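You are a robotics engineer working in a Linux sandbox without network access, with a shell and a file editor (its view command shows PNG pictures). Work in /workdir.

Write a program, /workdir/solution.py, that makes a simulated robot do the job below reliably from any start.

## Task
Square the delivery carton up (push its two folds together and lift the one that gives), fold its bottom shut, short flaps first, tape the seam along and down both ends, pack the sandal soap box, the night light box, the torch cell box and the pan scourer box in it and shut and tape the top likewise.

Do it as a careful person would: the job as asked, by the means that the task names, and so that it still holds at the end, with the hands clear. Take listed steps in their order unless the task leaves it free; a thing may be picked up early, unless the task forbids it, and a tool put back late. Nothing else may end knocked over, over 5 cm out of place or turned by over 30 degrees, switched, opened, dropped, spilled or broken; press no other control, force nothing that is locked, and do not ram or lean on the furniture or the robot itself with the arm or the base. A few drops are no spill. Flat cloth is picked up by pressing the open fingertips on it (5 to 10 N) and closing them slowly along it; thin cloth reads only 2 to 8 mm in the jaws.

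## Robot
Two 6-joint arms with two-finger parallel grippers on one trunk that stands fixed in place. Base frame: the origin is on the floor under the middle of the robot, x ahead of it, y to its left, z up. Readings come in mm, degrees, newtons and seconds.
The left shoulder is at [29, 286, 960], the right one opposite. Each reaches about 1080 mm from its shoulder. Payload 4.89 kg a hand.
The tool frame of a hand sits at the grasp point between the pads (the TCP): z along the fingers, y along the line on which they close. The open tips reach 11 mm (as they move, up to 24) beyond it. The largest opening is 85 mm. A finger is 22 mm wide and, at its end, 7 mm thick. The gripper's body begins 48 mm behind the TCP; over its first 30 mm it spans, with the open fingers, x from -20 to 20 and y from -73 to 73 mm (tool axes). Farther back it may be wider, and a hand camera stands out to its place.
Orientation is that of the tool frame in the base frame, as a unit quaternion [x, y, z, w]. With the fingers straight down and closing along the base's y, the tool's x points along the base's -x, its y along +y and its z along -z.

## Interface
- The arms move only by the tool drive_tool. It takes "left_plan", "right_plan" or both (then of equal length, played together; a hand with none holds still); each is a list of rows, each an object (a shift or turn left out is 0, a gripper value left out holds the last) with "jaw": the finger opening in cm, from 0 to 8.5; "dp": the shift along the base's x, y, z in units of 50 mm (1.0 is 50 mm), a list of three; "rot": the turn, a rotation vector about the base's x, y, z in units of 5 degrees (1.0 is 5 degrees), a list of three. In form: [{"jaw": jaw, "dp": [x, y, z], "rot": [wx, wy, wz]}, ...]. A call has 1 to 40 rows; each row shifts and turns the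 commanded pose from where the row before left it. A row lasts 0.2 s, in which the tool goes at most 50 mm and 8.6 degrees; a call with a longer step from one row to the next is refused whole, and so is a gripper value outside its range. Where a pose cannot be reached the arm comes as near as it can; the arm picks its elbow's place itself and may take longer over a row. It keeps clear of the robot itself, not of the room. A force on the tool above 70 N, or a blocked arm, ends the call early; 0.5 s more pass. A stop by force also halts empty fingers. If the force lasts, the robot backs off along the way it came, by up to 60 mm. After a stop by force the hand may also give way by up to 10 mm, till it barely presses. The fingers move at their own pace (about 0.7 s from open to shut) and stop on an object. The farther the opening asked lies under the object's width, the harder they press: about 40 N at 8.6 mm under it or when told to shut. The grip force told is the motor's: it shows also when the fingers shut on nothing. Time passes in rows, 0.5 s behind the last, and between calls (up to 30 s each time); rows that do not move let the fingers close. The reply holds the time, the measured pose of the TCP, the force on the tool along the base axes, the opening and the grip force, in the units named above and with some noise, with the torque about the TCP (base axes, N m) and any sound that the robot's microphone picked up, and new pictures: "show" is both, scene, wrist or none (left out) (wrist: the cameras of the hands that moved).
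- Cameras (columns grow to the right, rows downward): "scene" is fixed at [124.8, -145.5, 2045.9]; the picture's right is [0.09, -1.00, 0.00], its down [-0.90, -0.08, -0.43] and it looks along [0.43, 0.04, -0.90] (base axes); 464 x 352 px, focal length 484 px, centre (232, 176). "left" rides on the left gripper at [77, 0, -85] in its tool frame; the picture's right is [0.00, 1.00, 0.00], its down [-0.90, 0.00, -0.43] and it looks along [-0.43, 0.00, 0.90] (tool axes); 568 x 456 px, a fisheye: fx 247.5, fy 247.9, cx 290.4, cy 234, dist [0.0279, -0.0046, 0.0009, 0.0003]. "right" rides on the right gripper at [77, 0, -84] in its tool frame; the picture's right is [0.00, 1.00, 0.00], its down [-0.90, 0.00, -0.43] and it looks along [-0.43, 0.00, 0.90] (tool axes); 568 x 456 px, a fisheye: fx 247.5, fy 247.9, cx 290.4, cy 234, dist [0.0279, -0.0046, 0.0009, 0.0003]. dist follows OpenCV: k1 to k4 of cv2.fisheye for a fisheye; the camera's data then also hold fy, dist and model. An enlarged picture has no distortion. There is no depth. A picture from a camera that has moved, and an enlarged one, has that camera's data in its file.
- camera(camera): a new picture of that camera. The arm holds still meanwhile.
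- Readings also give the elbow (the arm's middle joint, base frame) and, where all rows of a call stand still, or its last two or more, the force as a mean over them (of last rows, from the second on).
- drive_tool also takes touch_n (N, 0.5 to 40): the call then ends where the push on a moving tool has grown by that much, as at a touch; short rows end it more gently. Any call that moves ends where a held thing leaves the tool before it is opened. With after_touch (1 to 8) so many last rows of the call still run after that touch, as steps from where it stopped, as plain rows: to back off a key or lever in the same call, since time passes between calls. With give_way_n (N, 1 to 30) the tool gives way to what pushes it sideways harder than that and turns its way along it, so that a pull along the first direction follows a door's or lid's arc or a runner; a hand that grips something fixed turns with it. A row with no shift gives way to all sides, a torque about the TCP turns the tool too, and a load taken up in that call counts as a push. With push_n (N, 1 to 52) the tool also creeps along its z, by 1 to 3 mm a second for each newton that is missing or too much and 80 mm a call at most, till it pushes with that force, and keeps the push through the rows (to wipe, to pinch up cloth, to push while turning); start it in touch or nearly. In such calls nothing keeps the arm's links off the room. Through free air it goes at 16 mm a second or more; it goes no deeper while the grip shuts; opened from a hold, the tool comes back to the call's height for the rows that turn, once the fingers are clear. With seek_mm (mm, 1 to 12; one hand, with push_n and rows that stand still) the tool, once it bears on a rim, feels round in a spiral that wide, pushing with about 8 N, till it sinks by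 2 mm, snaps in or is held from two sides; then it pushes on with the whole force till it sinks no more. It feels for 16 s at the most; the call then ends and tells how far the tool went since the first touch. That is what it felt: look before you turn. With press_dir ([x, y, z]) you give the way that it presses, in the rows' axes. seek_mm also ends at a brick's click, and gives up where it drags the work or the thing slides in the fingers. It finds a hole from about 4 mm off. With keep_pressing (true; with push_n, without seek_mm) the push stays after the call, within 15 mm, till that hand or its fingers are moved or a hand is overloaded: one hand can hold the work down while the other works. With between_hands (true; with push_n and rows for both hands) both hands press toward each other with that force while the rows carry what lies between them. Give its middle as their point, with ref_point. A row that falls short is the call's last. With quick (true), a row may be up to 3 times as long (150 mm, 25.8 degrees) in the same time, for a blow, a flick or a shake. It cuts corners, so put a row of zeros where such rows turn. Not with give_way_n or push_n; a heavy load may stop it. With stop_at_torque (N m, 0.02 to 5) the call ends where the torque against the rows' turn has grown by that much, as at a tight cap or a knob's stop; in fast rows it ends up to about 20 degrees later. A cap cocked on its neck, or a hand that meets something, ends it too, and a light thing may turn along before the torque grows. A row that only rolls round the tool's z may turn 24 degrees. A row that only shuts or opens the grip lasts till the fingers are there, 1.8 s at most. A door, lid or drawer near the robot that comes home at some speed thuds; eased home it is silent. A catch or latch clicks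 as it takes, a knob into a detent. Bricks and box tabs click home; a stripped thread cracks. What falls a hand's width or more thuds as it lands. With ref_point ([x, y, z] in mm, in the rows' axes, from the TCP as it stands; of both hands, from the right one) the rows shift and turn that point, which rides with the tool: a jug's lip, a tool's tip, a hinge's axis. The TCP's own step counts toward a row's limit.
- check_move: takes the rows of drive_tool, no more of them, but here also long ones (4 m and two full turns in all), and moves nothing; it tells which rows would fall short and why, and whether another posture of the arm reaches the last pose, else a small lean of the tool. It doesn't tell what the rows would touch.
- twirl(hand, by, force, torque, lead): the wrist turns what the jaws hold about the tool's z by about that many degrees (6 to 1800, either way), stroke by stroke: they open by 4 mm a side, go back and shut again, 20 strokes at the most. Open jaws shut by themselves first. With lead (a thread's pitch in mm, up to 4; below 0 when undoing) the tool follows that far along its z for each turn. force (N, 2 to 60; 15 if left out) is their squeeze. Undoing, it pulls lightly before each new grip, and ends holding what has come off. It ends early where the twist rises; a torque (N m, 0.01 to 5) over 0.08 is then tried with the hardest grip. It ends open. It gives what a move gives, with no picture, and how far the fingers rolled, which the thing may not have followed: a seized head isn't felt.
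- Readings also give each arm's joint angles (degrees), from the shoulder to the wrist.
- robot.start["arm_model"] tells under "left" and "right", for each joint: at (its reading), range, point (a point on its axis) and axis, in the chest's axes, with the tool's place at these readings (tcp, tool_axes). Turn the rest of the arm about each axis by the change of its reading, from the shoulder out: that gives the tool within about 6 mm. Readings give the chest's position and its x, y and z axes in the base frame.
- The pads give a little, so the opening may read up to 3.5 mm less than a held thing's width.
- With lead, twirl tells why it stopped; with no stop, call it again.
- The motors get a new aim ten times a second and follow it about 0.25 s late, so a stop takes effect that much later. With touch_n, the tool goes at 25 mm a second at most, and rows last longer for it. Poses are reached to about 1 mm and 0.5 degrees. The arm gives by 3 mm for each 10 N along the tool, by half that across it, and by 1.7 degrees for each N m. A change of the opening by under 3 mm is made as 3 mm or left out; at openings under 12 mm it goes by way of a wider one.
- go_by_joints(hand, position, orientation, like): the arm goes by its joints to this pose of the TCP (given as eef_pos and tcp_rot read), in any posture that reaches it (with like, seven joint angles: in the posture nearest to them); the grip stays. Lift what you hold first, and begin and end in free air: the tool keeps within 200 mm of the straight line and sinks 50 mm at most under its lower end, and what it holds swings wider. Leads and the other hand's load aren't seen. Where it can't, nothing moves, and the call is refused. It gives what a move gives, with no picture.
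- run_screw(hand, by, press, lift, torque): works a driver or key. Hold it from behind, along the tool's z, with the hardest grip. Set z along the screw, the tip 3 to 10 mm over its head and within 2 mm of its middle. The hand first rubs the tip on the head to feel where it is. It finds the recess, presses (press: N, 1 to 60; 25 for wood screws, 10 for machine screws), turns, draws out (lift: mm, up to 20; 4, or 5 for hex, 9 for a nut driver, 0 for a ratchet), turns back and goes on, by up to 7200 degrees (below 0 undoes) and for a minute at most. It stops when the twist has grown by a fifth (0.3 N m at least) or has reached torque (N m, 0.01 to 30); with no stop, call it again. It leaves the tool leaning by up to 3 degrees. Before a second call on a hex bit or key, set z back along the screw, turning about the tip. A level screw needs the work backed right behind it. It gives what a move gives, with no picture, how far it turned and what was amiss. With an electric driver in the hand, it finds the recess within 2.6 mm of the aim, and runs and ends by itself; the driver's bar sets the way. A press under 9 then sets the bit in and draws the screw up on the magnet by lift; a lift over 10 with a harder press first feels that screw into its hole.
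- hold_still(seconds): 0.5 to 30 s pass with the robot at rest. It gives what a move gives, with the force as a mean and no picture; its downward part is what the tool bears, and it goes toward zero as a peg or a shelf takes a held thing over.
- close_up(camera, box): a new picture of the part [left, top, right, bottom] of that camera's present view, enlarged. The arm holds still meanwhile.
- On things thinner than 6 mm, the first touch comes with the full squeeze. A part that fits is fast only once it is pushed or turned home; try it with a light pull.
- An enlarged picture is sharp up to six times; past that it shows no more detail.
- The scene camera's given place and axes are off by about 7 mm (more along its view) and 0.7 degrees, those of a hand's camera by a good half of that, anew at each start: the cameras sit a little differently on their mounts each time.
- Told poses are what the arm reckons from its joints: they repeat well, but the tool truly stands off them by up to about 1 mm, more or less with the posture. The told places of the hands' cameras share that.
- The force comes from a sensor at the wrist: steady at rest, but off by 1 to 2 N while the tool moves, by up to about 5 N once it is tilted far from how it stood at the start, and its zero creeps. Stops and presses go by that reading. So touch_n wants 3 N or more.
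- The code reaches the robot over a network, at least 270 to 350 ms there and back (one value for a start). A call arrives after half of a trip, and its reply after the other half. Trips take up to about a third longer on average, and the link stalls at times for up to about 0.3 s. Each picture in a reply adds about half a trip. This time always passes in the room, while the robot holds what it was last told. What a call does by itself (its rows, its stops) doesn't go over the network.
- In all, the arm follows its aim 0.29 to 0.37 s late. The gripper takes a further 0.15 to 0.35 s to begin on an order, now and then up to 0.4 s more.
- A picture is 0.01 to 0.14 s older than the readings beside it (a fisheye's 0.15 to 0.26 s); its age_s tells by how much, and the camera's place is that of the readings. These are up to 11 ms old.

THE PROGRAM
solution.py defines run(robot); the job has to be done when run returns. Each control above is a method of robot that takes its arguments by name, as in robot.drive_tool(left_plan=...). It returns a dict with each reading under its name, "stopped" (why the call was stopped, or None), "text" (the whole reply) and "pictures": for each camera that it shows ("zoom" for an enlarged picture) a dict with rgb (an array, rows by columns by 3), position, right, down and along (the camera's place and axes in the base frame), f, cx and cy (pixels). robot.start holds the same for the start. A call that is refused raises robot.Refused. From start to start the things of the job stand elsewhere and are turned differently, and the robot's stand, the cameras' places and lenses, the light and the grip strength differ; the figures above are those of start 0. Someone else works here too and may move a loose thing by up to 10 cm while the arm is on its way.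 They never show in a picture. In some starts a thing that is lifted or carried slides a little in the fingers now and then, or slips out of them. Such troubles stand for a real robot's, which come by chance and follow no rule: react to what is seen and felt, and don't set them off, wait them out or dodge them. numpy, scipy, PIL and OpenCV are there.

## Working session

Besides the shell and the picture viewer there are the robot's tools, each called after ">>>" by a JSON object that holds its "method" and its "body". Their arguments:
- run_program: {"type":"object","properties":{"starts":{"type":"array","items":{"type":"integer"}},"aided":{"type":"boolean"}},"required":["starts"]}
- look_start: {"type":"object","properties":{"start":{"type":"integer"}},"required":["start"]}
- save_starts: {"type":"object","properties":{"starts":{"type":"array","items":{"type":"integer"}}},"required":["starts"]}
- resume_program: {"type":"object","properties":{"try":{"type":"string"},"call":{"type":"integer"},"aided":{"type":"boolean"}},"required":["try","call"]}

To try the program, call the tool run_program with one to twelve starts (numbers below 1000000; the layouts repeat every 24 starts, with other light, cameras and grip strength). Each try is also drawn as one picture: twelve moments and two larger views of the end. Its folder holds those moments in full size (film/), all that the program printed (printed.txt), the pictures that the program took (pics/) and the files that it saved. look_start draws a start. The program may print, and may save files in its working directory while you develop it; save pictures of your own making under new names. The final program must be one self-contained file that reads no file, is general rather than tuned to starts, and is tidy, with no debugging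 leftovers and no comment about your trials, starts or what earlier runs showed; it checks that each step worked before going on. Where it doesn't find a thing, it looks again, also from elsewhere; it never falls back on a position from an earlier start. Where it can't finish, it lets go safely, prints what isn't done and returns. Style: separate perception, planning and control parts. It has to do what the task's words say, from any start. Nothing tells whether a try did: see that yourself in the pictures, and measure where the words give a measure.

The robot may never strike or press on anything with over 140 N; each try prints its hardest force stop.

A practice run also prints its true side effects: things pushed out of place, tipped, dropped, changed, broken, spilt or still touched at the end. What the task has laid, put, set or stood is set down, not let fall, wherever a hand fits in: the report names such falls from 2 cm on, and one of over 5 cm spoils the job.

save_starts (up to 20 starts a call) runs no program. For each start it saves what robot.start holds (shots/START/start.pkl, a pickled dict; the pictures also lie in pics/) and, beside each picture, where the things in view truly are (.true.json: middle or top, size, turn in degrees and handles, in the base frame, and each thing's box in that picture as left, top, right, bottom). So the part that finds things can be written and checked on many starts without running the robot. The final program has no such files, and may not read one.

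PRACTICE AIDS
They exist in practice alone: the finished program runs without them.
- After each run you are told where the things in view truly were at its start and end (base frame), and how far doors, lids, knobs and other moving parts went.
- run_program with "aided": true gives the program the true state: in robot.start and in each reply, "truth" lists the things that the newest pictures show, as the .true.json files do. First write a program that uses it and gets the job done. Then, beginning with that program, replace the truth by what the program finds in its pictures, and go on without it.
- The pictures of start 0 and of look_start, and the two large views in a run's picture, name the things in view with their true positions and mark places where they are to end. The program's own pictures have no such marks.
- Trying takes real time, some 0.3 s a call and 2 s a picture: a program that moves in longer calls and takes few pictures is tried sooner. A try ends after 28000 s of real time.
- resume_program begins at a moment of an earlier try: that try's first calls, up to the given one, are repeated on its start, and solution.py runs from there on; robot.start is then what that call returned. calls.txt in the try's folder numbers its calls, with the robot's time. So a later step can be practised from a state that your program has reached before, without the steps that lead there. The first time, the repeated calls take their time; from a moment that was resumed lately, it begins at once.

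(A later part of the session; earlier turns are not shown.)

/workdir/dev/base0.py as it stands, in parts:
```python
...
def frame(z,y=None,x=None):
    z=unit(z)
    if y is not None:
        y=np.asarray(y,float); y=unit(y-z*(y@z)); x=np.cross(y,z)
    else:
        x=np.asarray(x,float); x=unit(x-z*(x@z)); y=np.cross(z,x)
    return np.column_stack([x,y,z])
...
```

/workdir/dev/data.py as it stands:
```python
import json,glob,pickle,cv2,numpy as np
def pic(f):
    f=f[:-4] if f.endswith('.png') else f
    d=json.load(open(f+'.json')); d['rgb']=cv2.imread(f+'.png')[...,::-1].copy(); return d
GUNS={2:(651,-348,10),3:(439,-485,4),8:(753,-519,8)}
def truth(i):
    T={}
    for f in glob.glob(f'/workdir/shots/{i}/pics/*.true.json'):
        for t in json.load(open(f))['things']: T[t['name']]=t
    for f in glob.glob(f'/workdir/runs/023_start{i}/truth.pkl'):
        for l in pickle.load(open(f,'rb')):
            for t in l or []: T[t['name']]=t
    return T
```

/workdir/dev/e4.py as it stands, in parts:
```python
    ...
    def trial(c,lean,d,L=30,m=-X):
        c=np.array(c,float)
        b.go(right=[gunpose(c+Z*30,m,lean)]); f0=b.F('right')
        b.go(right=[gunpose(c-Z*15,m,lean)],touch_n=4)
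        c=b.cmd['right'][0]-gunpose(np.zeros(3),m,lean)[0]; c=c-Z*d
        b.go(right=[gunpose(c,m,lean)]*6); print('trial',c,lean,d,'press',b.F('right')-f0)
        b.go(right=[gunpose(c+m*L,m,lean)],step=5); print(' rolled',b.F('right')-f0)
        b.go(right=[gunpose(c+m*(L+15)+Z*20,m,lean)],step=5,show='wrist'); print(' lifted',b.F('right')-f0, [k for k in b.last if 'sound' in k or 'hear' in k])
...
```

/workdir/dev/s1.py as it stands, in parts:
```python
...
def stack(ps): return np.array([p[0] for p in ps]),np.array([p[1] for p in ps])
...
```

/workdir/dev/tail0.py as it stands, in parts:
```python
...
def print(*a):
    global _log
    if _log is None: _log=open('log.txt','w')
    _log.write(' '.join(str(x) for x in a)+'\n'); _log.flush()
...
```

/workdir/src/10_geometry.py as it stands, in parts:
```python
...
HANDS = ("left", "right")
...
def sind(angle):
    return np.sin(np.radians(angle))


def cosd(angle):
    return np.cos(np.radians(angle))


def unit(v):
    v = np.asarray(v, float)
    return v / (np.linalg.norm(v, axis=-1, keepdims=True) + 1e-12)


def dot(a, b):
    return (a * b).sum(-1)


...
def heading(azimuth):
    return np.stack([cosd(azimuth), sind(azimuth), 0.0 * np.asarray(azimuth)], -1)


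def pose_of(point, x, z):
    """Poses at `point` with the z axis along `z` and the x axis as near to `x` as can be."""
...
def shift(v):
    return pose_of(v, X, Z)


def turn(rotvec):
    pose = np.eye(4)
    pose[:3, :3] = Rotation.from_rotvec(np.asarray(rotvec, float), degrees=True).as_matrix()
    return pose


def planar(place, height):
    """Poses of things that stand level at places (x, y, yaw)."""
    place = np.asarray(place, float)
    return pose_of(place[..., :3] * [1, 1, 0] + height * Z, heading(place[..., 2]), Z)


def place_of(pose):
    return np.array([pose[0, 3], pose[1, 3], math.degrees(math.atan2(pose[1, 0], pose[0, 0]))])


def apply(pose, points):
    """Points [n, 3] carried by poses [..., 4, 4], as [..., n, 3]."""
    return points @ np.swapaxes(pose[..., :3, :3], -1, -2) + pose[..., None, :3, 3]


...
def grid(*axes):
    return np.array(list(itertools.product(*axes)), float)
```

View /workdir/tmp/m.png

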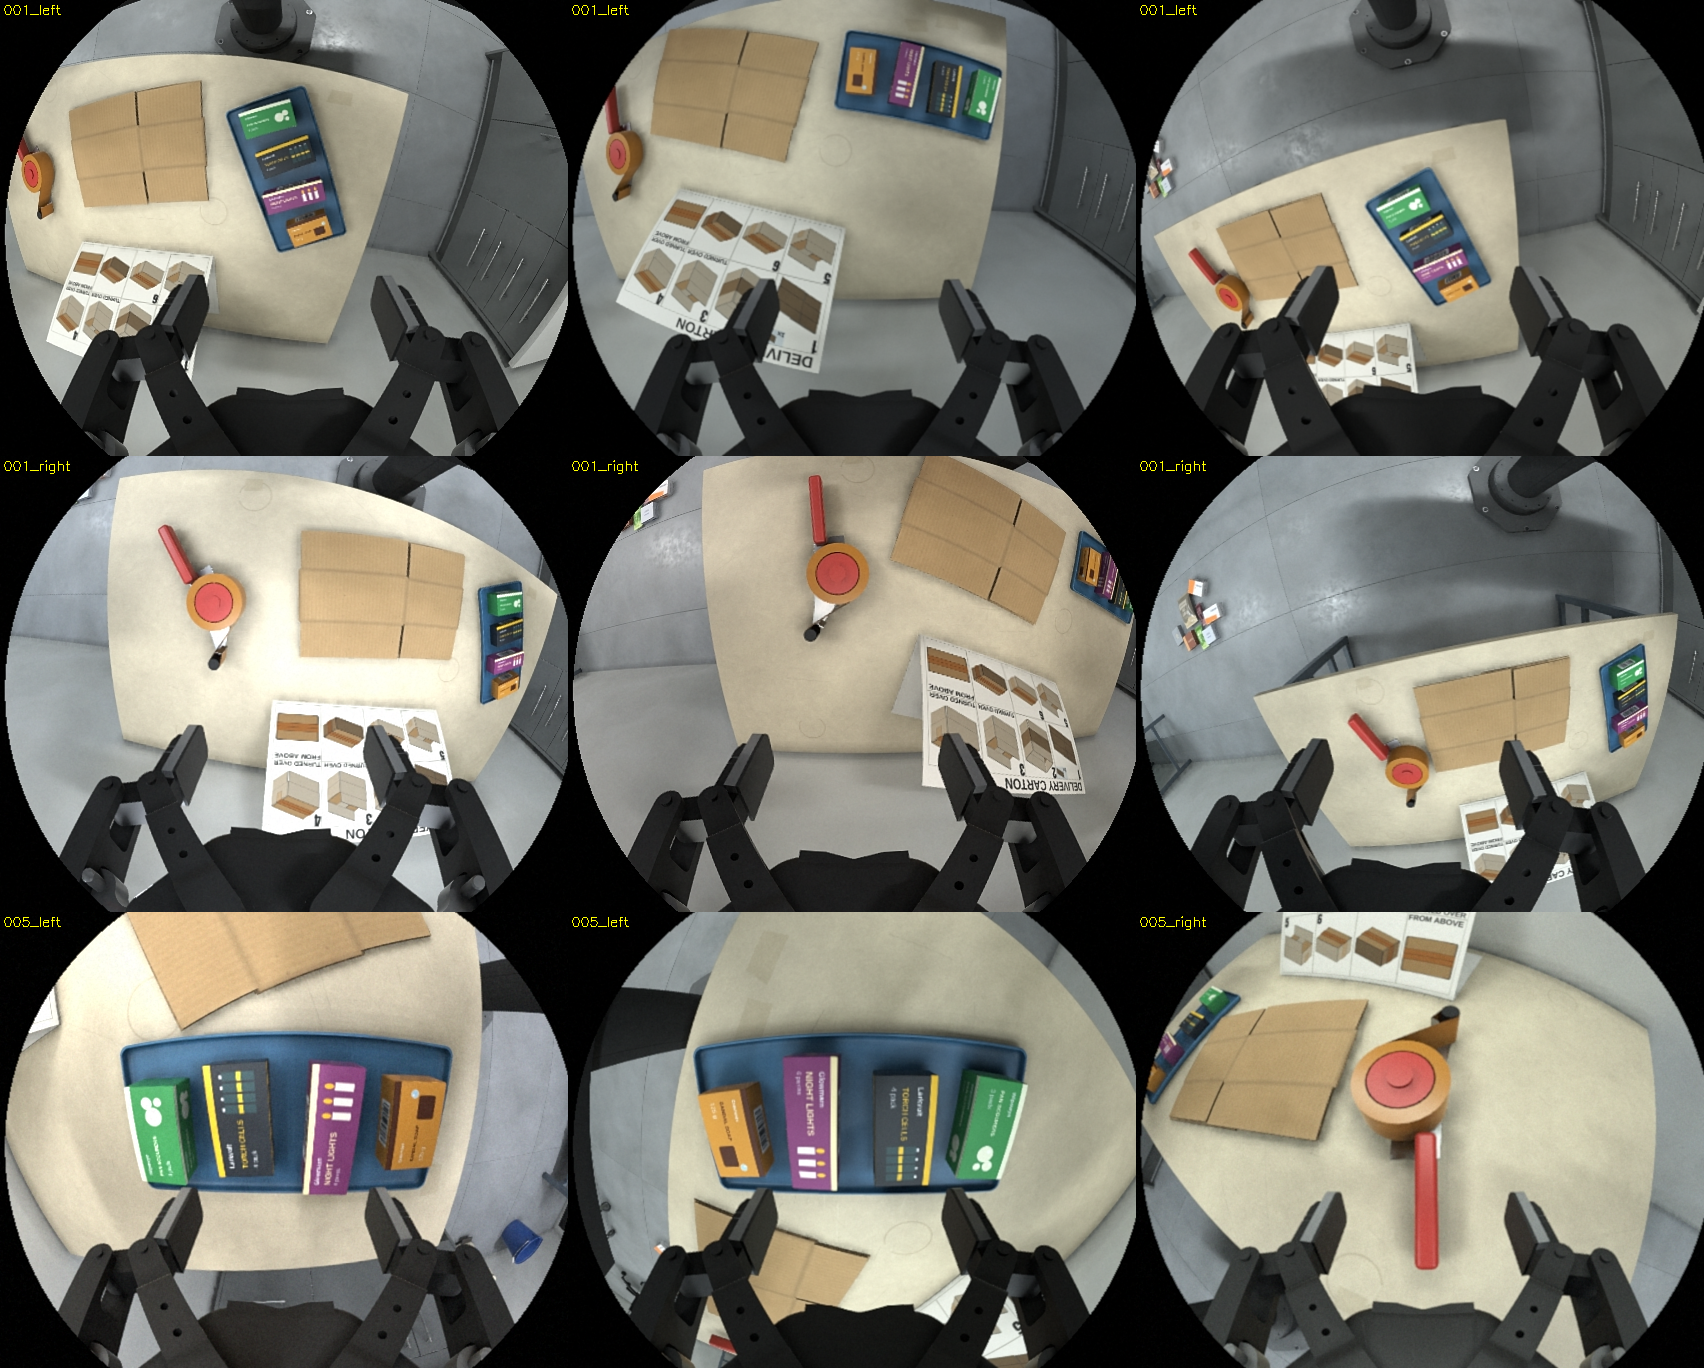

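```bash
cd /workdir/src; cat > 30_shapes.py <<'E'
# ======================================================================================
# The things' shapes: lists of convex solids, in frames that lie on the table
# ======================================================================================
# The carton's frame has x along the seam. Its walls' mid-planes are at +-HALF_LENGTH, +-HALF_WIDTH.
HALF_LENGTH, HALF_WIDTH, HALF_WALL, FLAP, CARD = 112.0, 76.5, 51.0, 75.0, 3.4
RIM_ON_FLAPS = 2 * HALF_WALL + FLAP
RIM_ON_BOTTOM = 2 * HALF_WALL + CARD / 2
SHORT_DROP = 4.0  # the short flaps hinge this much nearer to the walls' middle than the long ones
FLAT_MIDDLE = 75.0  # the flat carton's frame is under its lower long wall; its middle lies here

Goods = namedtuple("Goods", "name size hue")
SOAP = Goods("sandal soap box", (85, 52, 32), (0.27, 0.55))
NIGHT_LIGHT = Goods("night light box", (118, 42, 36), (0.44, -0.46))
TORCH_CELLS = Goods("torch cell box", (104, 52, 28), (-0.11, -0.10))
SCOURER = Goods("pan scourer box", (95, 50, 38), (-0.67, 0.31))
TRAY_FLOOR = 4.0

# The gun's frame: x along the handle to the nose, z up as it lies on its side.
GUN_HANDLE_HEIGHT = 29.0
GUN_ROLLER = np.array([234.0, -35.0, -1.5])
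ROLLER_RADIUS = 12.0


def cuboid(xs, ys, zs):
    return grid(xs, ys, zs)


def disc(x, y, radius, zs):
    rim = heading(np.arange(0, 360, 18)) * radius + [x, y, 0]
    return np.vstack([rim + z * Z for z in zs])


def panel(start, end, across):
    """A piece of card between two points, reaching `across` (a vector) to both sides."""
    face = unit(np.cross(np.subtract(end, start), across)) * CARD / 2
    return np.array([np.add(p, a * across + b * face) for p in (start, end) for a in (-1, 1) for b in (-1, 1)])


def tube_shape(angle):
    """The carton with all flaps straight, lying on a long wall, its short walls at `angle`."""
    s = min(1.0, sind(angle) * 2)
    half = 110 + 2 * s
    rise = (150 + 3 * s) * (X * cosd(angle) + Z * sind(angle)) + Z * CARD * (1 - s)
    a, b = -half * X + Z * CARD / 2, half * X + Z * CARD / 2
    long, short = (HALF_WALL + FLAP) * Y, (HALF_WALL + FLAP - SHORT_DROP) * Y
    lift = Z * CARD * (1 - s)
    return [panel(a, b, long), panel(a + rise, b + rise, long),
            panel(a + lift, a + rise, short), panel(b, b + rise - lift, short)]


def standing_shape(rim, short_a, short_b, long_a, long_b):
    """The carton upright, its four upper flaps folded inward by these angles."""
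    u, v = HALF_LENGTH + CARD / 2, HALF_WIDTH + CARD / 2
    solids = [cuboid((-u, u), (-v, v), (0, rim))]
    for inward, angle in ((X, short_a), (-X, short_b), (Y, long_a), (-Y, long_b)):
        is_short = inward[0] != 0
        hinge = -inward * [HALF_LENGTH, HALF_WIDTH, 0] + Z * (rim - SHORT_DROP * is_short)
        across = np.cross(Z, inward) * ((HALF_WIDTH if is_short else HALF_LENGTH) - 2.5)
        solids.append(panel(hinge, hinge + FLAP * (Z * cosd(angle) + inward * sind(angle)), across))
    return solids


def lying_shape(open_side):
    """The carton on a long wall with one end shut, the open end toward y * open_side."""
    u = HALF_LENGTH + CARD / 2
    ends = (-open_side * (HALF_WALL + CARD / 2), open_side * (HALF_WALL + FLAP))
    return [cuboid((-u, u), ends, (0, 2 * HALF_WIDTH + CARD))]


def goods_shape(goods, floor):
    length, width, height = goods.size
    return [cuboid((-length / 2, length / 2), (-width / 2, width / 2), (floor, floor + height))]


TRAY = [cuboid((-80, 80), (-160, 160), (0, 14))]
LEAFLET = [np.vstack([cuboid((-210, 210), (-96, 96), (0,)), cuboid((-210, 210), (0,), (265,))])]
GUN_RED = [cuboid((-55, 72), (-10, 10), (-15, 15)), disc(130, 23, 37, (23, 25))]
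GUN_ROLL = [disc(130, 23, 52.5, (-25, 23))]


E
cat > 40_vision.py <<'E'
# ======================================================================================
# Perception: cameras, colours, and the fit of a shape's outline to pictures
# ======================================================================================
def ramp(value, low, high):
    return np.clip((value - low) / (high - low), 0, 1).astype(np.float32)


def lookup(image, pixels):
    """The image's values at pixels [..., 2], 0 outside of it."""
    flat = np.clip(pixels.reshape(-1, 2), -9, 9999).astype(np.float32)
    padded = np.vstack([flat, np.zeros((-len(flat) % 1024, 2), np.float32)]).reshape(-1, 1024, 2)
    return cv2.remap(image, padded, None, cv2.INTER_LINEAR).ravel()[:len(flat)].reshape(pixels.shape[:-1])


class Camera:
    """What is learnt about one camera: its mount's error and the table's hue in its pictures."""

    def __init__(self):
        self.mount = np.zeros(6)
        self.table_hue = np.zeros(2)


class View:
    """One picture with its geometry and its maps of how much each pixel looks like a material."""

    def __init__(self, picture, camera):
        self.data, self.camera = picture, camera
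        self.told = pose_of(picture["position"], np.array(picture["right"]), picture["along"])
        rgb = cv2.GaussianBlur(np.asarray(picture["rgb"], np.float32), (0, 0), 0.6)
        self.hue = -np.diff(np.log(rgb + 6), axis=-1)
        self.light = rgb.mean(-1) / np.percentile(rgb.mean(-1), 92)
        self.clipped = rgb.max(-1) > 250
        self.maps = {}

    def pose(self, mount=None):
        mount = self.camera.mount if mount is None else mount
        return self.told @ shift(mount[:3]) @ turn(mount[3:])

    def project(self, points, mount=None):
        pose, data = self.pose(mount), self.data
        x, y, z = np.moveaxis((points - pose[:3, 3]) @ pose[:3, :3], -1, 0)
        if data.get("model") == "fisheye":
            off_axis = np.hypot(x, y) + 1e-9
            angle = np.arctan2(off_axis, z)
            scale = angle * np.polyval([*data["dist"][::-1], 1], angle ** 2) / off_axis
        else:
            scale = 1 / np.maximum(z, 1e-3)
        return np.stack([data["cx"] + data["f"] * x * scale, data["cy"] + data.get("fy", data["f"]) * y * scale], -1)

    def likeness(self, material):
        if material not in self.maps:
            self.maps[material] = self._classify(material)
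        return self.maps[material]

    def _classify(self, material):
        red, yellow = np.moveaxis(self.hue - self.camera.table_hue, -1, 0)
        warm, light = red + yellow, self.light
        if isinstance(material, Goods):
            distance = np.hypot(red - material.hue[0], yellow - material.hue[1])
            if material is TORCH_CELLS:
                return ramp(distance, 0.25, 0.12) * ramp(light, 0.55, 0.4) * ramp(light, 0.04, 0.08)
            return ramp(distance, 0.42, 0.25)
        rules = {
            "seen": lambda: np.maximum(ramp(light, 0.25, 0.36), ramp(np.hypot(red + 0.03, yellow + 0.11), 0.14, 0.24)),
            "all": lambda: ramp(light, 0.02, 0.05),
            "card": lambda: ramp(warm, 0.05, 0.25) * ramp(abs(red - 0.4 * warm), 0.25, 0.15),
            "red": lambda: ramp(red - 0.3 * yellow, 0.25, 0.65) * ramp(yellow, -0.35, -0.25),
            "roll": lambda: np.maximum(ramp(warm, 0.3, 0.6) * ramp(yellow, -0.35, -0.25), self.likeness("red")),
            "tray": lambda: ramp(warm, -0.3, -0.55) * ramp(yellow, -0.05, -0.2),
            "not tray": lambda: 1 - self.likeness("tray"),
            "table": lambda: (np.maximum(ramp(abs(warm - 0.01), 0.11, 0.06), self.clipped * ramp(warm, -0.13, -0.09))
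                              * ramp(abs(red), 0.12, 0.08) * ramp(light, 0.3, 0.45)),
            "not table": lambda: 1 - self.likeness("table"),
            "paper": lambda: ramp(abs(warm + 0.15), 0.12, 0.06) * ramp(light, 0.6, 0.8) * self.likeness("not table"),
        }
        return rules[material]().astype(np.float32)

    def known(self, material):
        """Where a pixel tells something: the robot's dark parts hide all but dark goods."""
        return self.likeness("all" if material in (TORCH_CELLS, "not tray") else "seen")


def learn_table_hue(views):
    """The table is the largest bright, faintly warm surface in a camera's first pictures."""
    for camera in {view.camera for view in views}:
        hues = np.vstack([v.hue[(v.light > 0.6) & ~v.clipped] for v in views if v.camera is camera])
        warm = hues.sum(1)
        centres = np.arange(0.06, 0.3, 0.01)
        best = centres[np.argmax([(abs(warm - c) < 0.025).sum() for c in centres])]
        camera.table_hue = np.median(hues[abs(warm - best) < 0.03], axis=0)


def outline(view, solids, spacing):
    """Samples on the solids' common outline: weights of the corners, and directions along and out."""
    corners = np.vstack(solids)
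    eye = view.pose()[:3, 3]
    gaze = pose_of(eye, X + 0.3 * Y, corners.mean(0) - eye)

    def flatten(points):
        local = (points - eye) @ gaze[:3, :3]
        return 300 * local[..., :2] / np.maximum(local[..., 2:], 5)

    weights, tangents, outwards, hulls, first = [], [], [], [], 0
    for solid in solids:
        hull = first + cv2.convexHull(flatten(solid).astype(np.float32), returnPoints=False).ravel()
        hulls.append(flatten(corners[hull]))
        for a, b in zip(hull, np.roll(hull, -1)):
            count = max(1, int(np.linalg.norm(corners[b] - corners[a]) / spacing))
            t = (np.arange(count) + 0.5) / count
            block = np.zeros((count, len(corners)))
            block[:, a], block[:, b] = 1 - t, t
            out = unit(np.cross(corners[b] - corners[a], corners[a] - eye))
            weights.append(block)
            tangents += [unit(corners[b] - corners[a])] * count
            outwards += [out * np.sign(out @ (corners[a] - solid.mean(0)))] * count
        first += len(solid)
    weights, tangents, outwards = np.vstack(weights), np.array(tangents), np.array(outwards)
    beside = flatten(weights @ corners + 0.8 * outwards)
    free = np.ones(len(weights), bool)
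    for hull in hulls:
        edges, offsets = np.roll(hull, -1, 0) - hull, beside[:, None] - hull
        side = edges[:, 0] * offsets[..., 1] - edges[:, 1] * offsets[..., 0]
        free &= (side > 0).any(1) & (side < 0).any(1)
    return weights[free], tangents[free], outwards[free]


def search(views, solids, material, height, centre, reach, yaws, step=8, background=None):
    """The place, within `reach` of `centre`, at which the shape best parts the material from the rest."""
    steps = np.arange(-reach, reach + 1, step)
    offsets = grid(steps, steps, [0])
    scores = np.zeros((len(yaws), len(offsets)))
    for k, yaw in enumerate(yaws):
        placed = [apply(planar([*centre, yaw], height), solid) for solid in solids]
        size = np.ptp(np.vstack(placed), axis=0).max()
        for view in views:
            weights, _, out = outline(view, placed, size / 12)
            edge = weights @ np.vstack(placed)
            within = np.vstack([edge - 0.8 * step * out, (edge + np.vstack(placed).mean(0)) / 2][:2 - (material == "red")])
            for points, sign, kind in ((within, 1, material), (edge + step * out, -1, material)):
                if sign < 0 and background:
                    sign, kind = 1, background
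                pixels = view.project(points + offsets[:, None])
                votes = (lookup(view.likeness(kind), pixels) - 0.5) * lookup(view.known(material), pixels)
                scores[k] += sign * votes.mean(1) / len(views)
    k, best = np.unravel_index(scores.argmax(), scores.shape)
    return np.array([*(offsets[best, :2] + centre), yaws[k]]), scores.max()


def find_edges(view, material, points, tangents, outwards, reach):
    """For outline samples: the pixel of the material's nearest edge, its normal, and whether there is one."""
    pixels = view.project(points)
    normals = unit(view.project(points + tangents) - pixels)[:, ::-1] * [1, -1]
    per_mm = dot(view.project(points + outwards) - pixels, normals)
    normals, per_mm = normals * np.sign(per_mm)[:, None], abs(per_mm)
    limit = np.clip(reach * per_mm, 2, 20)
    steps = np.arange(-limit.max() - 3, limit.max() + 3.1, 0.5)
    line = pixels[:, None] + steps[:, None] * normals[:, None]
    along = normals[:, None, ::-1] * [1, -1]
    profile = sum(lookup(view.likeness(material), line + k * along) for k in (-1, 0, 1)) / 3
    drop = cv2.filter2D(profile, -1, np.array([[1, 1, 1, 1, 0, -1, -1, -1, -1]]) / 4, borderType=cv2.BORDER_REPLICATE)
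    known = cv2.erode(lookup(view.known(material), line), np.ones((1, 13)))
    merit = drop * (known > 0.3) * (abs(steps) <= limit[:, None]) * (1 - 0.3 * (steps / limit[:, None]) ** 2)
    best = merit.argmax(1)
    near = (abs(steps - steps[best, None]) <= 1) * np.maximum(drop, 1e-6) ** 2
    offset = (near * steps).sum(1) / near.sum(1)
    visible = known[:, np.argmin(abs(steps))] > 0.3
    return pixels + offset[:, None] * normals, normals, merit.max(1) > 0.3, visible


Fit = namedtuple("Fit", "values share spread")


def fit(views, parts, start, sigma, reaches=(12, 8, 5, 3, 3), calibrate=False):
    """Refine a shape's values so that its outline lies on the edges in the views.

    `parts` is a list of (material, function from the values to solids); `sigma` says how far the
    values may stray from `start`. With `calibrate` the cameras' mounts are fitted too. Returns the
    values, the share of the visible outline that was met, and the values' remaining spread.
    """
    cameras = list(dict.fromkeys(view.camera for view in views)) if calibrate else []
    count = len(start)
    prior = np.r_[start, np.zeros(6 * len(cameras))]
    sigma = np.r_[sigma, [3, 3, 4, 0.4, 0.4, 0.4] * len(cameras)]
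    values = np.concatenate([start] + [camera.mount for camera in cameras]).astype(float)
    for reach in reaches:
        marks, visible = [], 0
        for (k, (material, shape)), view in itertools.product(enumerate(parts), views):
            solids = shape(values[:count])
            weights, tangents, outwards = outline(view, solids, 7)
            edge, normal, found, seen = find_edges(view, material, weights @ np.vstack(solids), tangents, outwards, reach)
            marks.append((k, view, weights[found], edge[found], normal[found]))
            visible += (seen | found).sum()

        def residuals(trial):
            corners = [np.vstack(shape(trial[:count])) for _, shape in parts]
            mounts = dict(zip(cameras, trial[count:].reshape(-1, 6)))
            return np.concatenate([dot(view.project(weights @ corners[k], mounts.get(view.camera)) - edge, normal)
                                   for k, view, weights, edge, normal in marks])

        miss = residuals(values)
        slope = np.column_stack([(residuals(values + step) - miss) / 0.05 for step in 0.05 * np.eye(len(values))])
        change = np.zeros(len(values))
        for _ in range(4):
            trust = 0.25 / (1 + ((miss + slope @ change) / (0.4 + 0.15 * reach)) ** 2)
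            information = slope.T @ (trust[:, None] * slope) + np.diag(1 / sigma ** 2)
            change = np.linalg.solve(information, (prior - values) / sigma ** 2 - slope.T @ (trust * miss))
        values = values + change
        for camera, mount in zip(cameras, values[count:].reshape(-1, 6)):
            camera.mount = mount
    met = (abs(miss + slope @ change) < 1.5).sum()
    return Fit(values[:count], met / max(visible, 20), np.sqrt(np.diag(np.linalg.inv(information)))[:count])


def placed(shape, height):
    """A function from (x, y, yaw, further values of the shape) to its solids in the base frame."""
    def solids(values):
        pose = planar(values[:3], height)
        return [apply(pose, solid) for solid in (shape(*values[3:]) if callable(shape) else shape)]
    return solids


# The table as a map of cells, seen from above.
CELL = 8.0
MAP = np.stack(np.meshgrid(np.arange(150, 1300, CELL), np.arange(-1000, 800, CELL), 0, indexing="ij"), -1)[:, :, 0]


def plan_views(views, material, height):
    """For each view, the material's map on a level plane, and where that view tells something."""
    pixels = [view.project(MAP + height * Z) for view in views]
    return (np.array([lookup(view.likeness(material), p) for view, p in zip(views, pixels)]),
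            np.array([lookup(view.known(material), p) for view, p in zip(views, pixels)]))


def plan_view(views, material, height):
    like, known = plan_views(views, material, height)
    return (like * known).sum(0) / (known.sum(0) + 0.3)


def densest(chart, size):
    """The middle of the patch of this size that holds the most of a map."""
    blurred = cv2.GaussianBlur(chart.astype(np.float32), (0, 0), size / 3 / CELL)
    return MAP[np.unravel_index(blurred.argmax(), blurred.shape)][:2]


def table_height_by_sight(views):
    """The height at which the views agree best on where card lies."""
    def agreement(height):
        like, known = plan_views(views, "card", height)
        both = (like * known).sum(0) ** 2 - ((like * known) ** 2).sum(0)
        return both.sum() / ((like * known * (known.sum(0) - known)).sum() + 1)
    return max(np.arange(600.0, 900, 10), key=agreement) - 10


def table_outline(views, height):
    """The corners of the table top, as a convex polygon."""
    top = cv2.morphologyEx((plan_view(views, "table", height) > 0.45).astype(np.uint8), cv2.MORPH_OPEN, np.ones((3, 3)))
    _, labels, stats, _ = cv2.connectedComponentsWithStats(cv2.dilate(top, np.ones((9, 9))))
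    cells = MAP[(labels == 1 + stats[1:, cv2.CC_STAT_AREA].argmax()) & (top > 0)]
    return cv2.convexHull(cells[:, :2].astype(np.float32))[:, 0].astype(float)


E
cd /workdir; cat > dev/lib.py <<'E'
import sys,glob,time,pickle; sys.path.insert(0,'/workdir/dev')
from data import pic,truth
exec(''.join(open(f).read() for f in sorted(glob.glob('/workdir/src/[0-9]*.py'))))
np.set_printoptions(precision=1,suppress=True,linewidth=220)
def draw(view,solids,im=None,col=(0,255,255)):
    if im is None: im=cv2.resize(view.data['rgb'][...,::-1].copy(),None,fx=2,fy=2,interpolation=cv2.INTER_CUBIC)
    w,_,_=outline(view,solids,5)
    for p in view.project(w@np.vstack(solids)): cv2.circle(im,tuple(int(x) for x in np.clip(p*2+.5,-99,9999).round()),1,col,-1)
    return im
def tplace(t): return np.array([*t['centre'][:2],t['yaw']])
def show(ims,cols=3,scale=1):
    while len(ims)%cols: ims.append(np.zeros_like(ims[0]))
    m=np.vstack([np.hstack(ims[i:i+cols]) for i in range(0,len(ims),cols)]); cv2.imwrite('/workdir/tmp/m.png',cv2.resize(m,None,fx=scale,fy=scale,interpolation=cv2.INTER_AREA))
def survey_views(i,run='023'):
    cams={h:Camera() for h in HANDS}
    V=[View(pic(f'/workdir/runs/{run}_start{i}/pics/00{k}_{h}'),cams[h]) for k in(1,2,3) for h in HANDS]
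    learn_table_hue(V); return V,cams
E
cat > tmp/t.py <<'E'
exec(open('/workdir/dev/lib.py').read())
for i in range(12):
    t0=time.time(); V,cams=survey_views(i); T=truth(i); z=table_height_by_sight(V)
    c=densest(plan_view(V,'card',z+10),300)
    mid=[s-FLAT_MIDDLE*X for s in tube_shape(2)]
    p,sc=search(V,mid,'card',z,c,36,np.arange(-180,0,8),12)
    if p[2]<-150: p[2]+=180
    st=place_of(planar(p,0)@shift(-FLAT_MIDDLE*X))
    f=fit(V,[('card',lambda v:placed(tube_shape(2),v[3])(v[:3]))],np.r_[st,z],[20,20,8,15],(20,12,8,5,3),calibrate=True)
    g=fit(V,[('card',placed(tube_shape(2),740))],f.values[:3],[20,20,8],(6,4,3,3),calibrate=True)
    tp=tplace(T['delivery carton'])
    print(i,z,f'{sc:.2f}',st-tp,f.values-np.r_[tp,740],g.values-tp,f'{g.share:.2f}',g.spread,cams['left'].mount,cams['right'].mount,round(time.time()-t0,1))
E
python3 tmp/t.py
```

```text
0 740.0 0.86 [ 2.   2.1 -4. ] [ 1.7  0.6 -0.   1.3] [ 1.8  0.5 -0. ] 0.93 [0.4 0.4 0.1] [ 5.   1.1  4.   0.1 -0.1 -0.3] [-0.  -1.6 -1.  -0.6  0.3 -0.3] 1.3
1 740.0 0.85 [ 6.6 -4.  -2. ] [-0.4  0.5 -0.1 -5.6] [-0.3  0.6 -0.1] 0.89 [0.4 0.3 0.1] [ 3.4  0.5 -2.4 -0.3 -0.1 -0.2] [ 1.1  2.6 -8.  -0.1  0.3 -0.1] 1.3
2 740.0 0.77 [10.2  3.6 -4. ] [-0.3 -1.  -0.  -1.4] [-0.3 -1.  -0. ] 0.91 [0.3 0.4 0.1] [-0.5  0.2  4.9  0.  -0.2  0.1] [-4.   0.4 -7.8 -0.1  0.6  0.1] 1.9
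3 740.0 0.84 [ 4.2 -1.7 -1. ] [-1.  -0.6 -0.  -2.7] [-0.9 -0.6 -0. ] 0.90 [0.4 0.4 0.1] [ 1.6 -0.3 -5.7  0.2 -0.1 -0.2] [ 1.8  0.4 -0.9 -0.2  0.2 -0. ] 2.1
4 740.0 0.85 [ 2.5 -1.  -3. ] [ 2.7 -0.7  0.1  1.8] [ 2.8 -0.8  0.1] 0.85 [0.4 0.4 0.1] [-0.6  1.6  2.5 -0.3  0.1 -0.3] [ 1.5 -6.  -1.7 -0.2  0.6 -0.1] 2.1
5 740.0 0.85 [ 6.2  3.6 -2. ] [ 2.6 -0.7 -0.1 -1.7] [ 2.5 -0.7 -0.1] 0.88 [0.4 0.3 0.1] [ 4.3 -0.2 -2.5 -0.3  0.5 -0.2] [-0.  -4.2 -5.  -0.3 -0.1  0.2] 1.6
6 740.0 0.88 [-4.1 -0.2  3. ] [-0.7 -0.3 -0.1 -4.4] [-0.6 -0.3 -0.1] 0.81 [0.4 0.3 0.1] [ 1.7  0.9 -1.6 -0.1 -0.3 -0. ] [-5.4 -1.6 -8.5 -0.   0.6  0.4] 1.5
7 740.0 0.84 [2.9 0.5 2. ] [-1.3 -0.4  0.7 -8.3] [-1.2 -0.3  0.7] 0.85 [0.4 0.3 0.1] [  3.4   2.  -10.1   0.3  -0.2  -0.1] [-1.8  3.5 -5.  -0.3  0.7 -0.1] 1.4
8 740.0 0.88 [ 6.9 -0.2 -3. ] [ 0.1 -1.   0.6  5. ] [ 0.1 -1.   0.6] 0.87 [0.4 0.3 0.1] [-2.  -2.6 -1.3 -0.4  0.2  0.1] [ 2.8 -6.   5.9 -0.1  0.2  0.1] 1.6
9 730.0 0.91 [ 3.8 -0.9  1. ] [ 2.7 -0.8 -0.  -2.1] [ 2.6 -0.8 -0. ] 0.91 [0.5 0.6 0.1] [-0.6 -0.4 -6.5 -0.5 -0.5 -0.3] [-0.1 -6.2 -2.7 -0.7  0.4 -0.1] 1.5
10 730.0 0.74 [ 3.2  0.3 -4. ] [-2.4  1.1 -0.4 -6.8] [-2.2  1.1 -0.5] 0.92 [0.4 0.5 0.1] [ 2.9  5.1 -3.7  0.4 -0.5 -0.5] [ 1.3  0.2 -7.3 -0.2  0.3  0.1] 1.6
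11 750.0 0.73 [-5.1 -5.2  2. ] [ 2.3 -0.7  0.4  3.5] [ 2.5 -0.7  0.4] 0.86 [0.4 0.5 0.1] [ 1.7  2.3  3.5 -0.8  0.2 -0.3] [ 3.3 -7.8 -0.8 -0.5  0.1  0.3] 1.6
```

```bash
cd /workdir; cat > tmp/t.py <<'E'
exec(open('/workdir/dev/lib.py').read())
ims=[]
for i in(4,10):
    V,cams=survey_views(i); T=truth(i); tp=tplace(T['delivery carton'])
    g=fit(V,[('card',placed(tube_shape(2),740))],tp,[20,20,8],(12,8,6,4,3,3),calibrate=True)
    for v in(V[2],V[3]):
        S=placed(tube_shape(2),740)(g.values); p=v.project(np.vstack(S)); x0,y0=np.maximum(p.mean(0)-130,0).astype(int)
        im=cv2.resize(v.data['rgb'][y0:y0+260,x0:x0+260,::-1],None,fx=3,fy=3,interpolation=cv2.INTER_CUBIC); im=np.pad(im,((0,780-im.shape[0]),(0,780-im.shape[1]),(0,0)))
        w,t,o=outline(v,S,10); P=w@np.vstack(S); e,n,f,_=find_edges(v,'card',P,t,o,3)
        for a,b,k in zip(v.project(P),e,f):
            cv2.circle(im,tuple(int(x) for x in ((a-[x0,y0])*3+1).round()),1,(255,0,0),-1)
            if k: cv2.circle(im,tuple(int(x) for x in ((b-[x0,y0])*3+1).round()),1,(0,0,255),-1)
        ims.append(im)
show(ims,2)
E
python3 tmp/t.py
```

```text
(no output)
```

View /workdir/tmp/m.png

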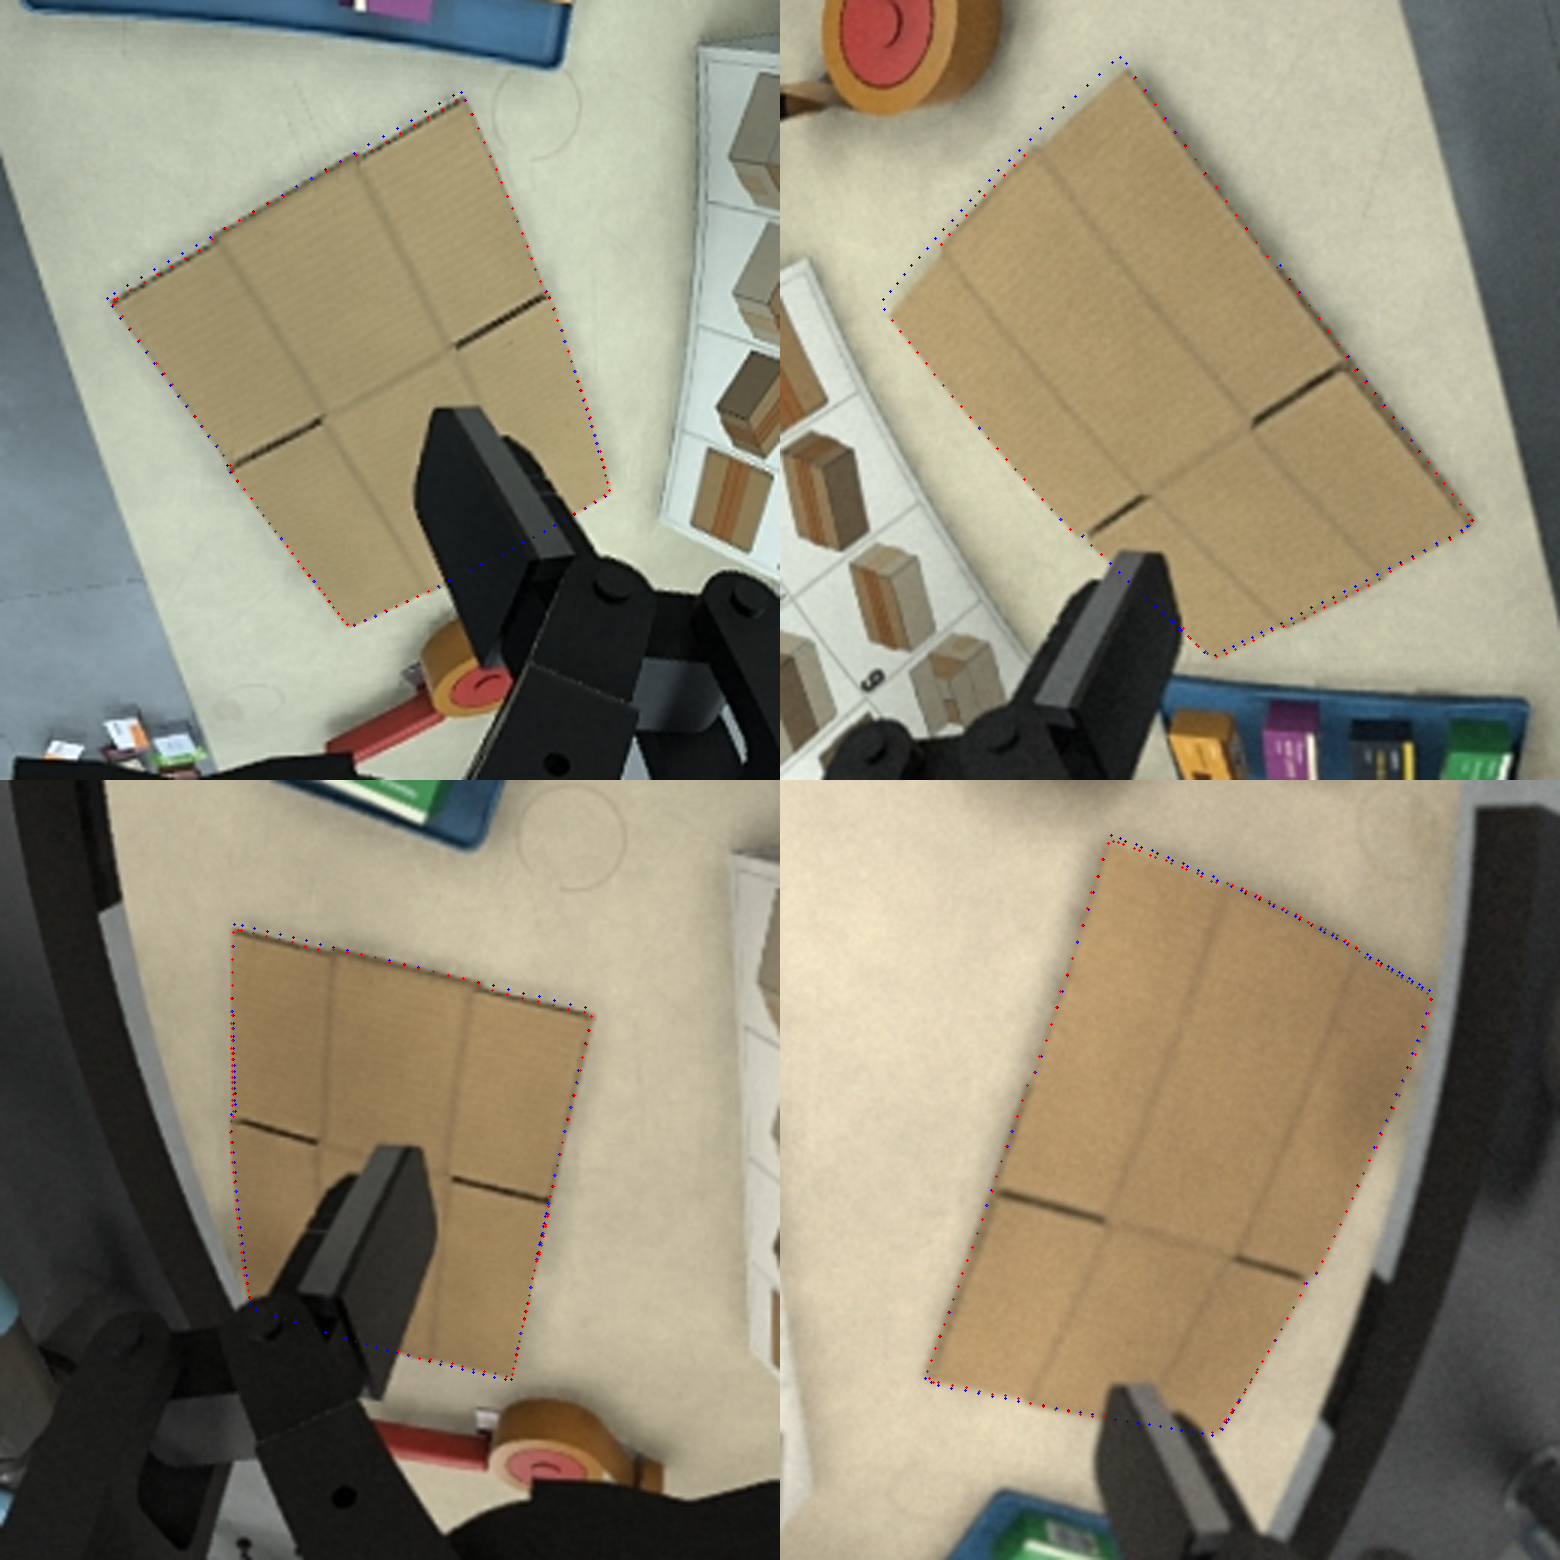

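```bash
cd /workdir; cat > tmp/t.py <<'E'
exec(open('/workdir/dev/lib.py').read())
def sh(lw,lf,rw,rf,vl,vs,zt,z0):
    return [cuboid((-110+lw,40),(-50,50),(z0,zt-3)),cuboid((40,260+rw),(-50,50),(zt-5,zt)),cuboid((-110+lf,110),(-126-vl,126+vl),(z0,3.4)),
       cuboid((42,260+rf),(-126-vl,126+vl),(zt-3.4,zt)),panel([-110+lf,0,zt-7.5],[38,0,zt-2],Y*(122+vs)),panel([112,0,1.7],[260+rf,0,7],Y*(122+vs))]
R=[]
for i in range(12):
    V,cams=survey_views(i); T=truth(i); tp=tplace(T['delivery carton'])
    g=fit(V,[('card',placed(sh,740))],np.r_[tp,0,2,0,-2,0,0,12.7,0],[.4,.4,.4,4,4,4,4,4,4,2,1],(8,6,4,4,4,3),calibrate=True)
    print(i,g.values-np.r_[tp,[0]*8],f'{g.share:.2f}',cams['left'].mount,cams['right'].mount); R.append(np.r_[g.values[3:],cams['left'].mount,cams['right'].mount])
print(np.mean(R,0)); print(np.std(R,0))
E
python3 tmp/t.py
```

```text
0 [ 0.3  0.4 -0.1 -0.3  2.9 -0.8 -3.8  0.2  0.6 13.6 -0.1] 0.97 [ 3.7  0.4  3.2  0.  -0.2 -0.1] [ 0.2 -2.  -0.2 -0.6  0.3 -0.4]
1 [-0.1  0.  -0.  -0.5  2.7 -0.1 -4.1 -0.1  0.4 12.4 -0.1] 0.99 [ 2.3  0.2 -2.5 -0.2 -0.  -0.3] [ 1.6  2.4 -7.3 -0.1  0.2 -0. ]
2 [ 0.  -0.1 -0.1  1.5  4.2  2.  -1.9 -0.   0.6 12.3 -0. ] 0.99 [ 0.3  1.8  6.8  0.2 -0.3  0. ] [-3.2  0.1 -8.6 -0.1  0.5  0.2]
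3 [ 0.  -0.1  0.   0.7  3.8  1.1 -2.8 -0.2  0.4 12.7 -0. ] 0.99 [ 0.7 -0.  -5.3  0.3 -0.  -0.3] [ 2.   0.5 -0.4 -0.2  0.2  0.1]
4 [ 0.2  0.1  0.   0.8  4.  -1.3 -4.5 -0.6  0.4 14.3  0.5] 0.96 [-1.7  1.2  3.  -0.2  0.1 -0. ] [ 1.5 -8.1 -2.5 -0.3  0.6 -0.2]
5 [ 0.5  0.  -0.   1.6  4.2  0.2 -3.6 -0.6 -0.  12.1  0.1] 0.99 [ 4.3 -0.9 -0.3 -0.3  0.4  0. ] [-0.  -4.6 -2.8 -0.3  0.  -0.1]
6 [-0.3 -0.1 -0.1  1.   4.3  0.  -3.5 -0.3 -0.7 12.2  0.2] 0.91 [ 0.6  0.4 -0.9 -0.1 -0.2 -0.1] [-4.5 -2.4 -6.6  0.   0.5  0.5]
7 [-0.1 -0.1  0.6  0.6  3.7 -0.1 -3.8 -0.5 -0.  12.  -0. ] 0.99 [ 3.2  1.5 -8.3  0.3 -0.2 -0.3] [-1.4  3.1 -3.  -0.2  0.6  0.2]
8 [-0.1 -0.1  0.7  0.6  3.1  1.1 -2.2  0.8  1.  13.1  0.6] 0.99 [-4.  -2.1 -3.8 -0.3  0.4  0. ] [ 2.9 -5.2  3.8 -0.1  0.3  0. ]
9 [ 0.  -0.  -0.1  0.9  4.2 -0.9 -3.9 -0.7  0.7 13.4  0.5] 0.97 [-1.5 -1.4 -5.1 -0.5 -0.6 -0.1] [ 1.1 -5.5 -0.8 -0.5  0.3 -0.3]
10 [-0.5  0.2 -0.4 -0.4  2.7 -1.5 -4.9 -0.3 -0.  11.6 -0.2] 0.99 [ 2.2  4.6 -3.1  0.4 -0.4 -0.8] [ 0.9 -0.5 -3.1 -0.2  0.4  0.2]
11 [ 0.1  0.   0.3  0.7  3.8  0.1 -3.5 -0.7  0.3 14.1  0.6] 0.94 [ 1.5  1.7  3.4 -0.8  0.1 -0.2] [ 3.9 -8.3  1.2 -0.6  0.2 -0. ]
[ 0.6  3.6 -0.  -3.5 -0.3  0.3 12.8  0.2  1.   0.6 -1.1 -0.1 -0.1 -0.2  0.4 -2.5 -2.5 -0.3  0.3 -0. ]
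[0.7 0.6 1.  0.8 0.4 0.4 0.8 0.3 2.3 1.7 4.3 0.4 0.3 0.2 2.3 3.7 3.5 0.2 0.2 0.2]
```

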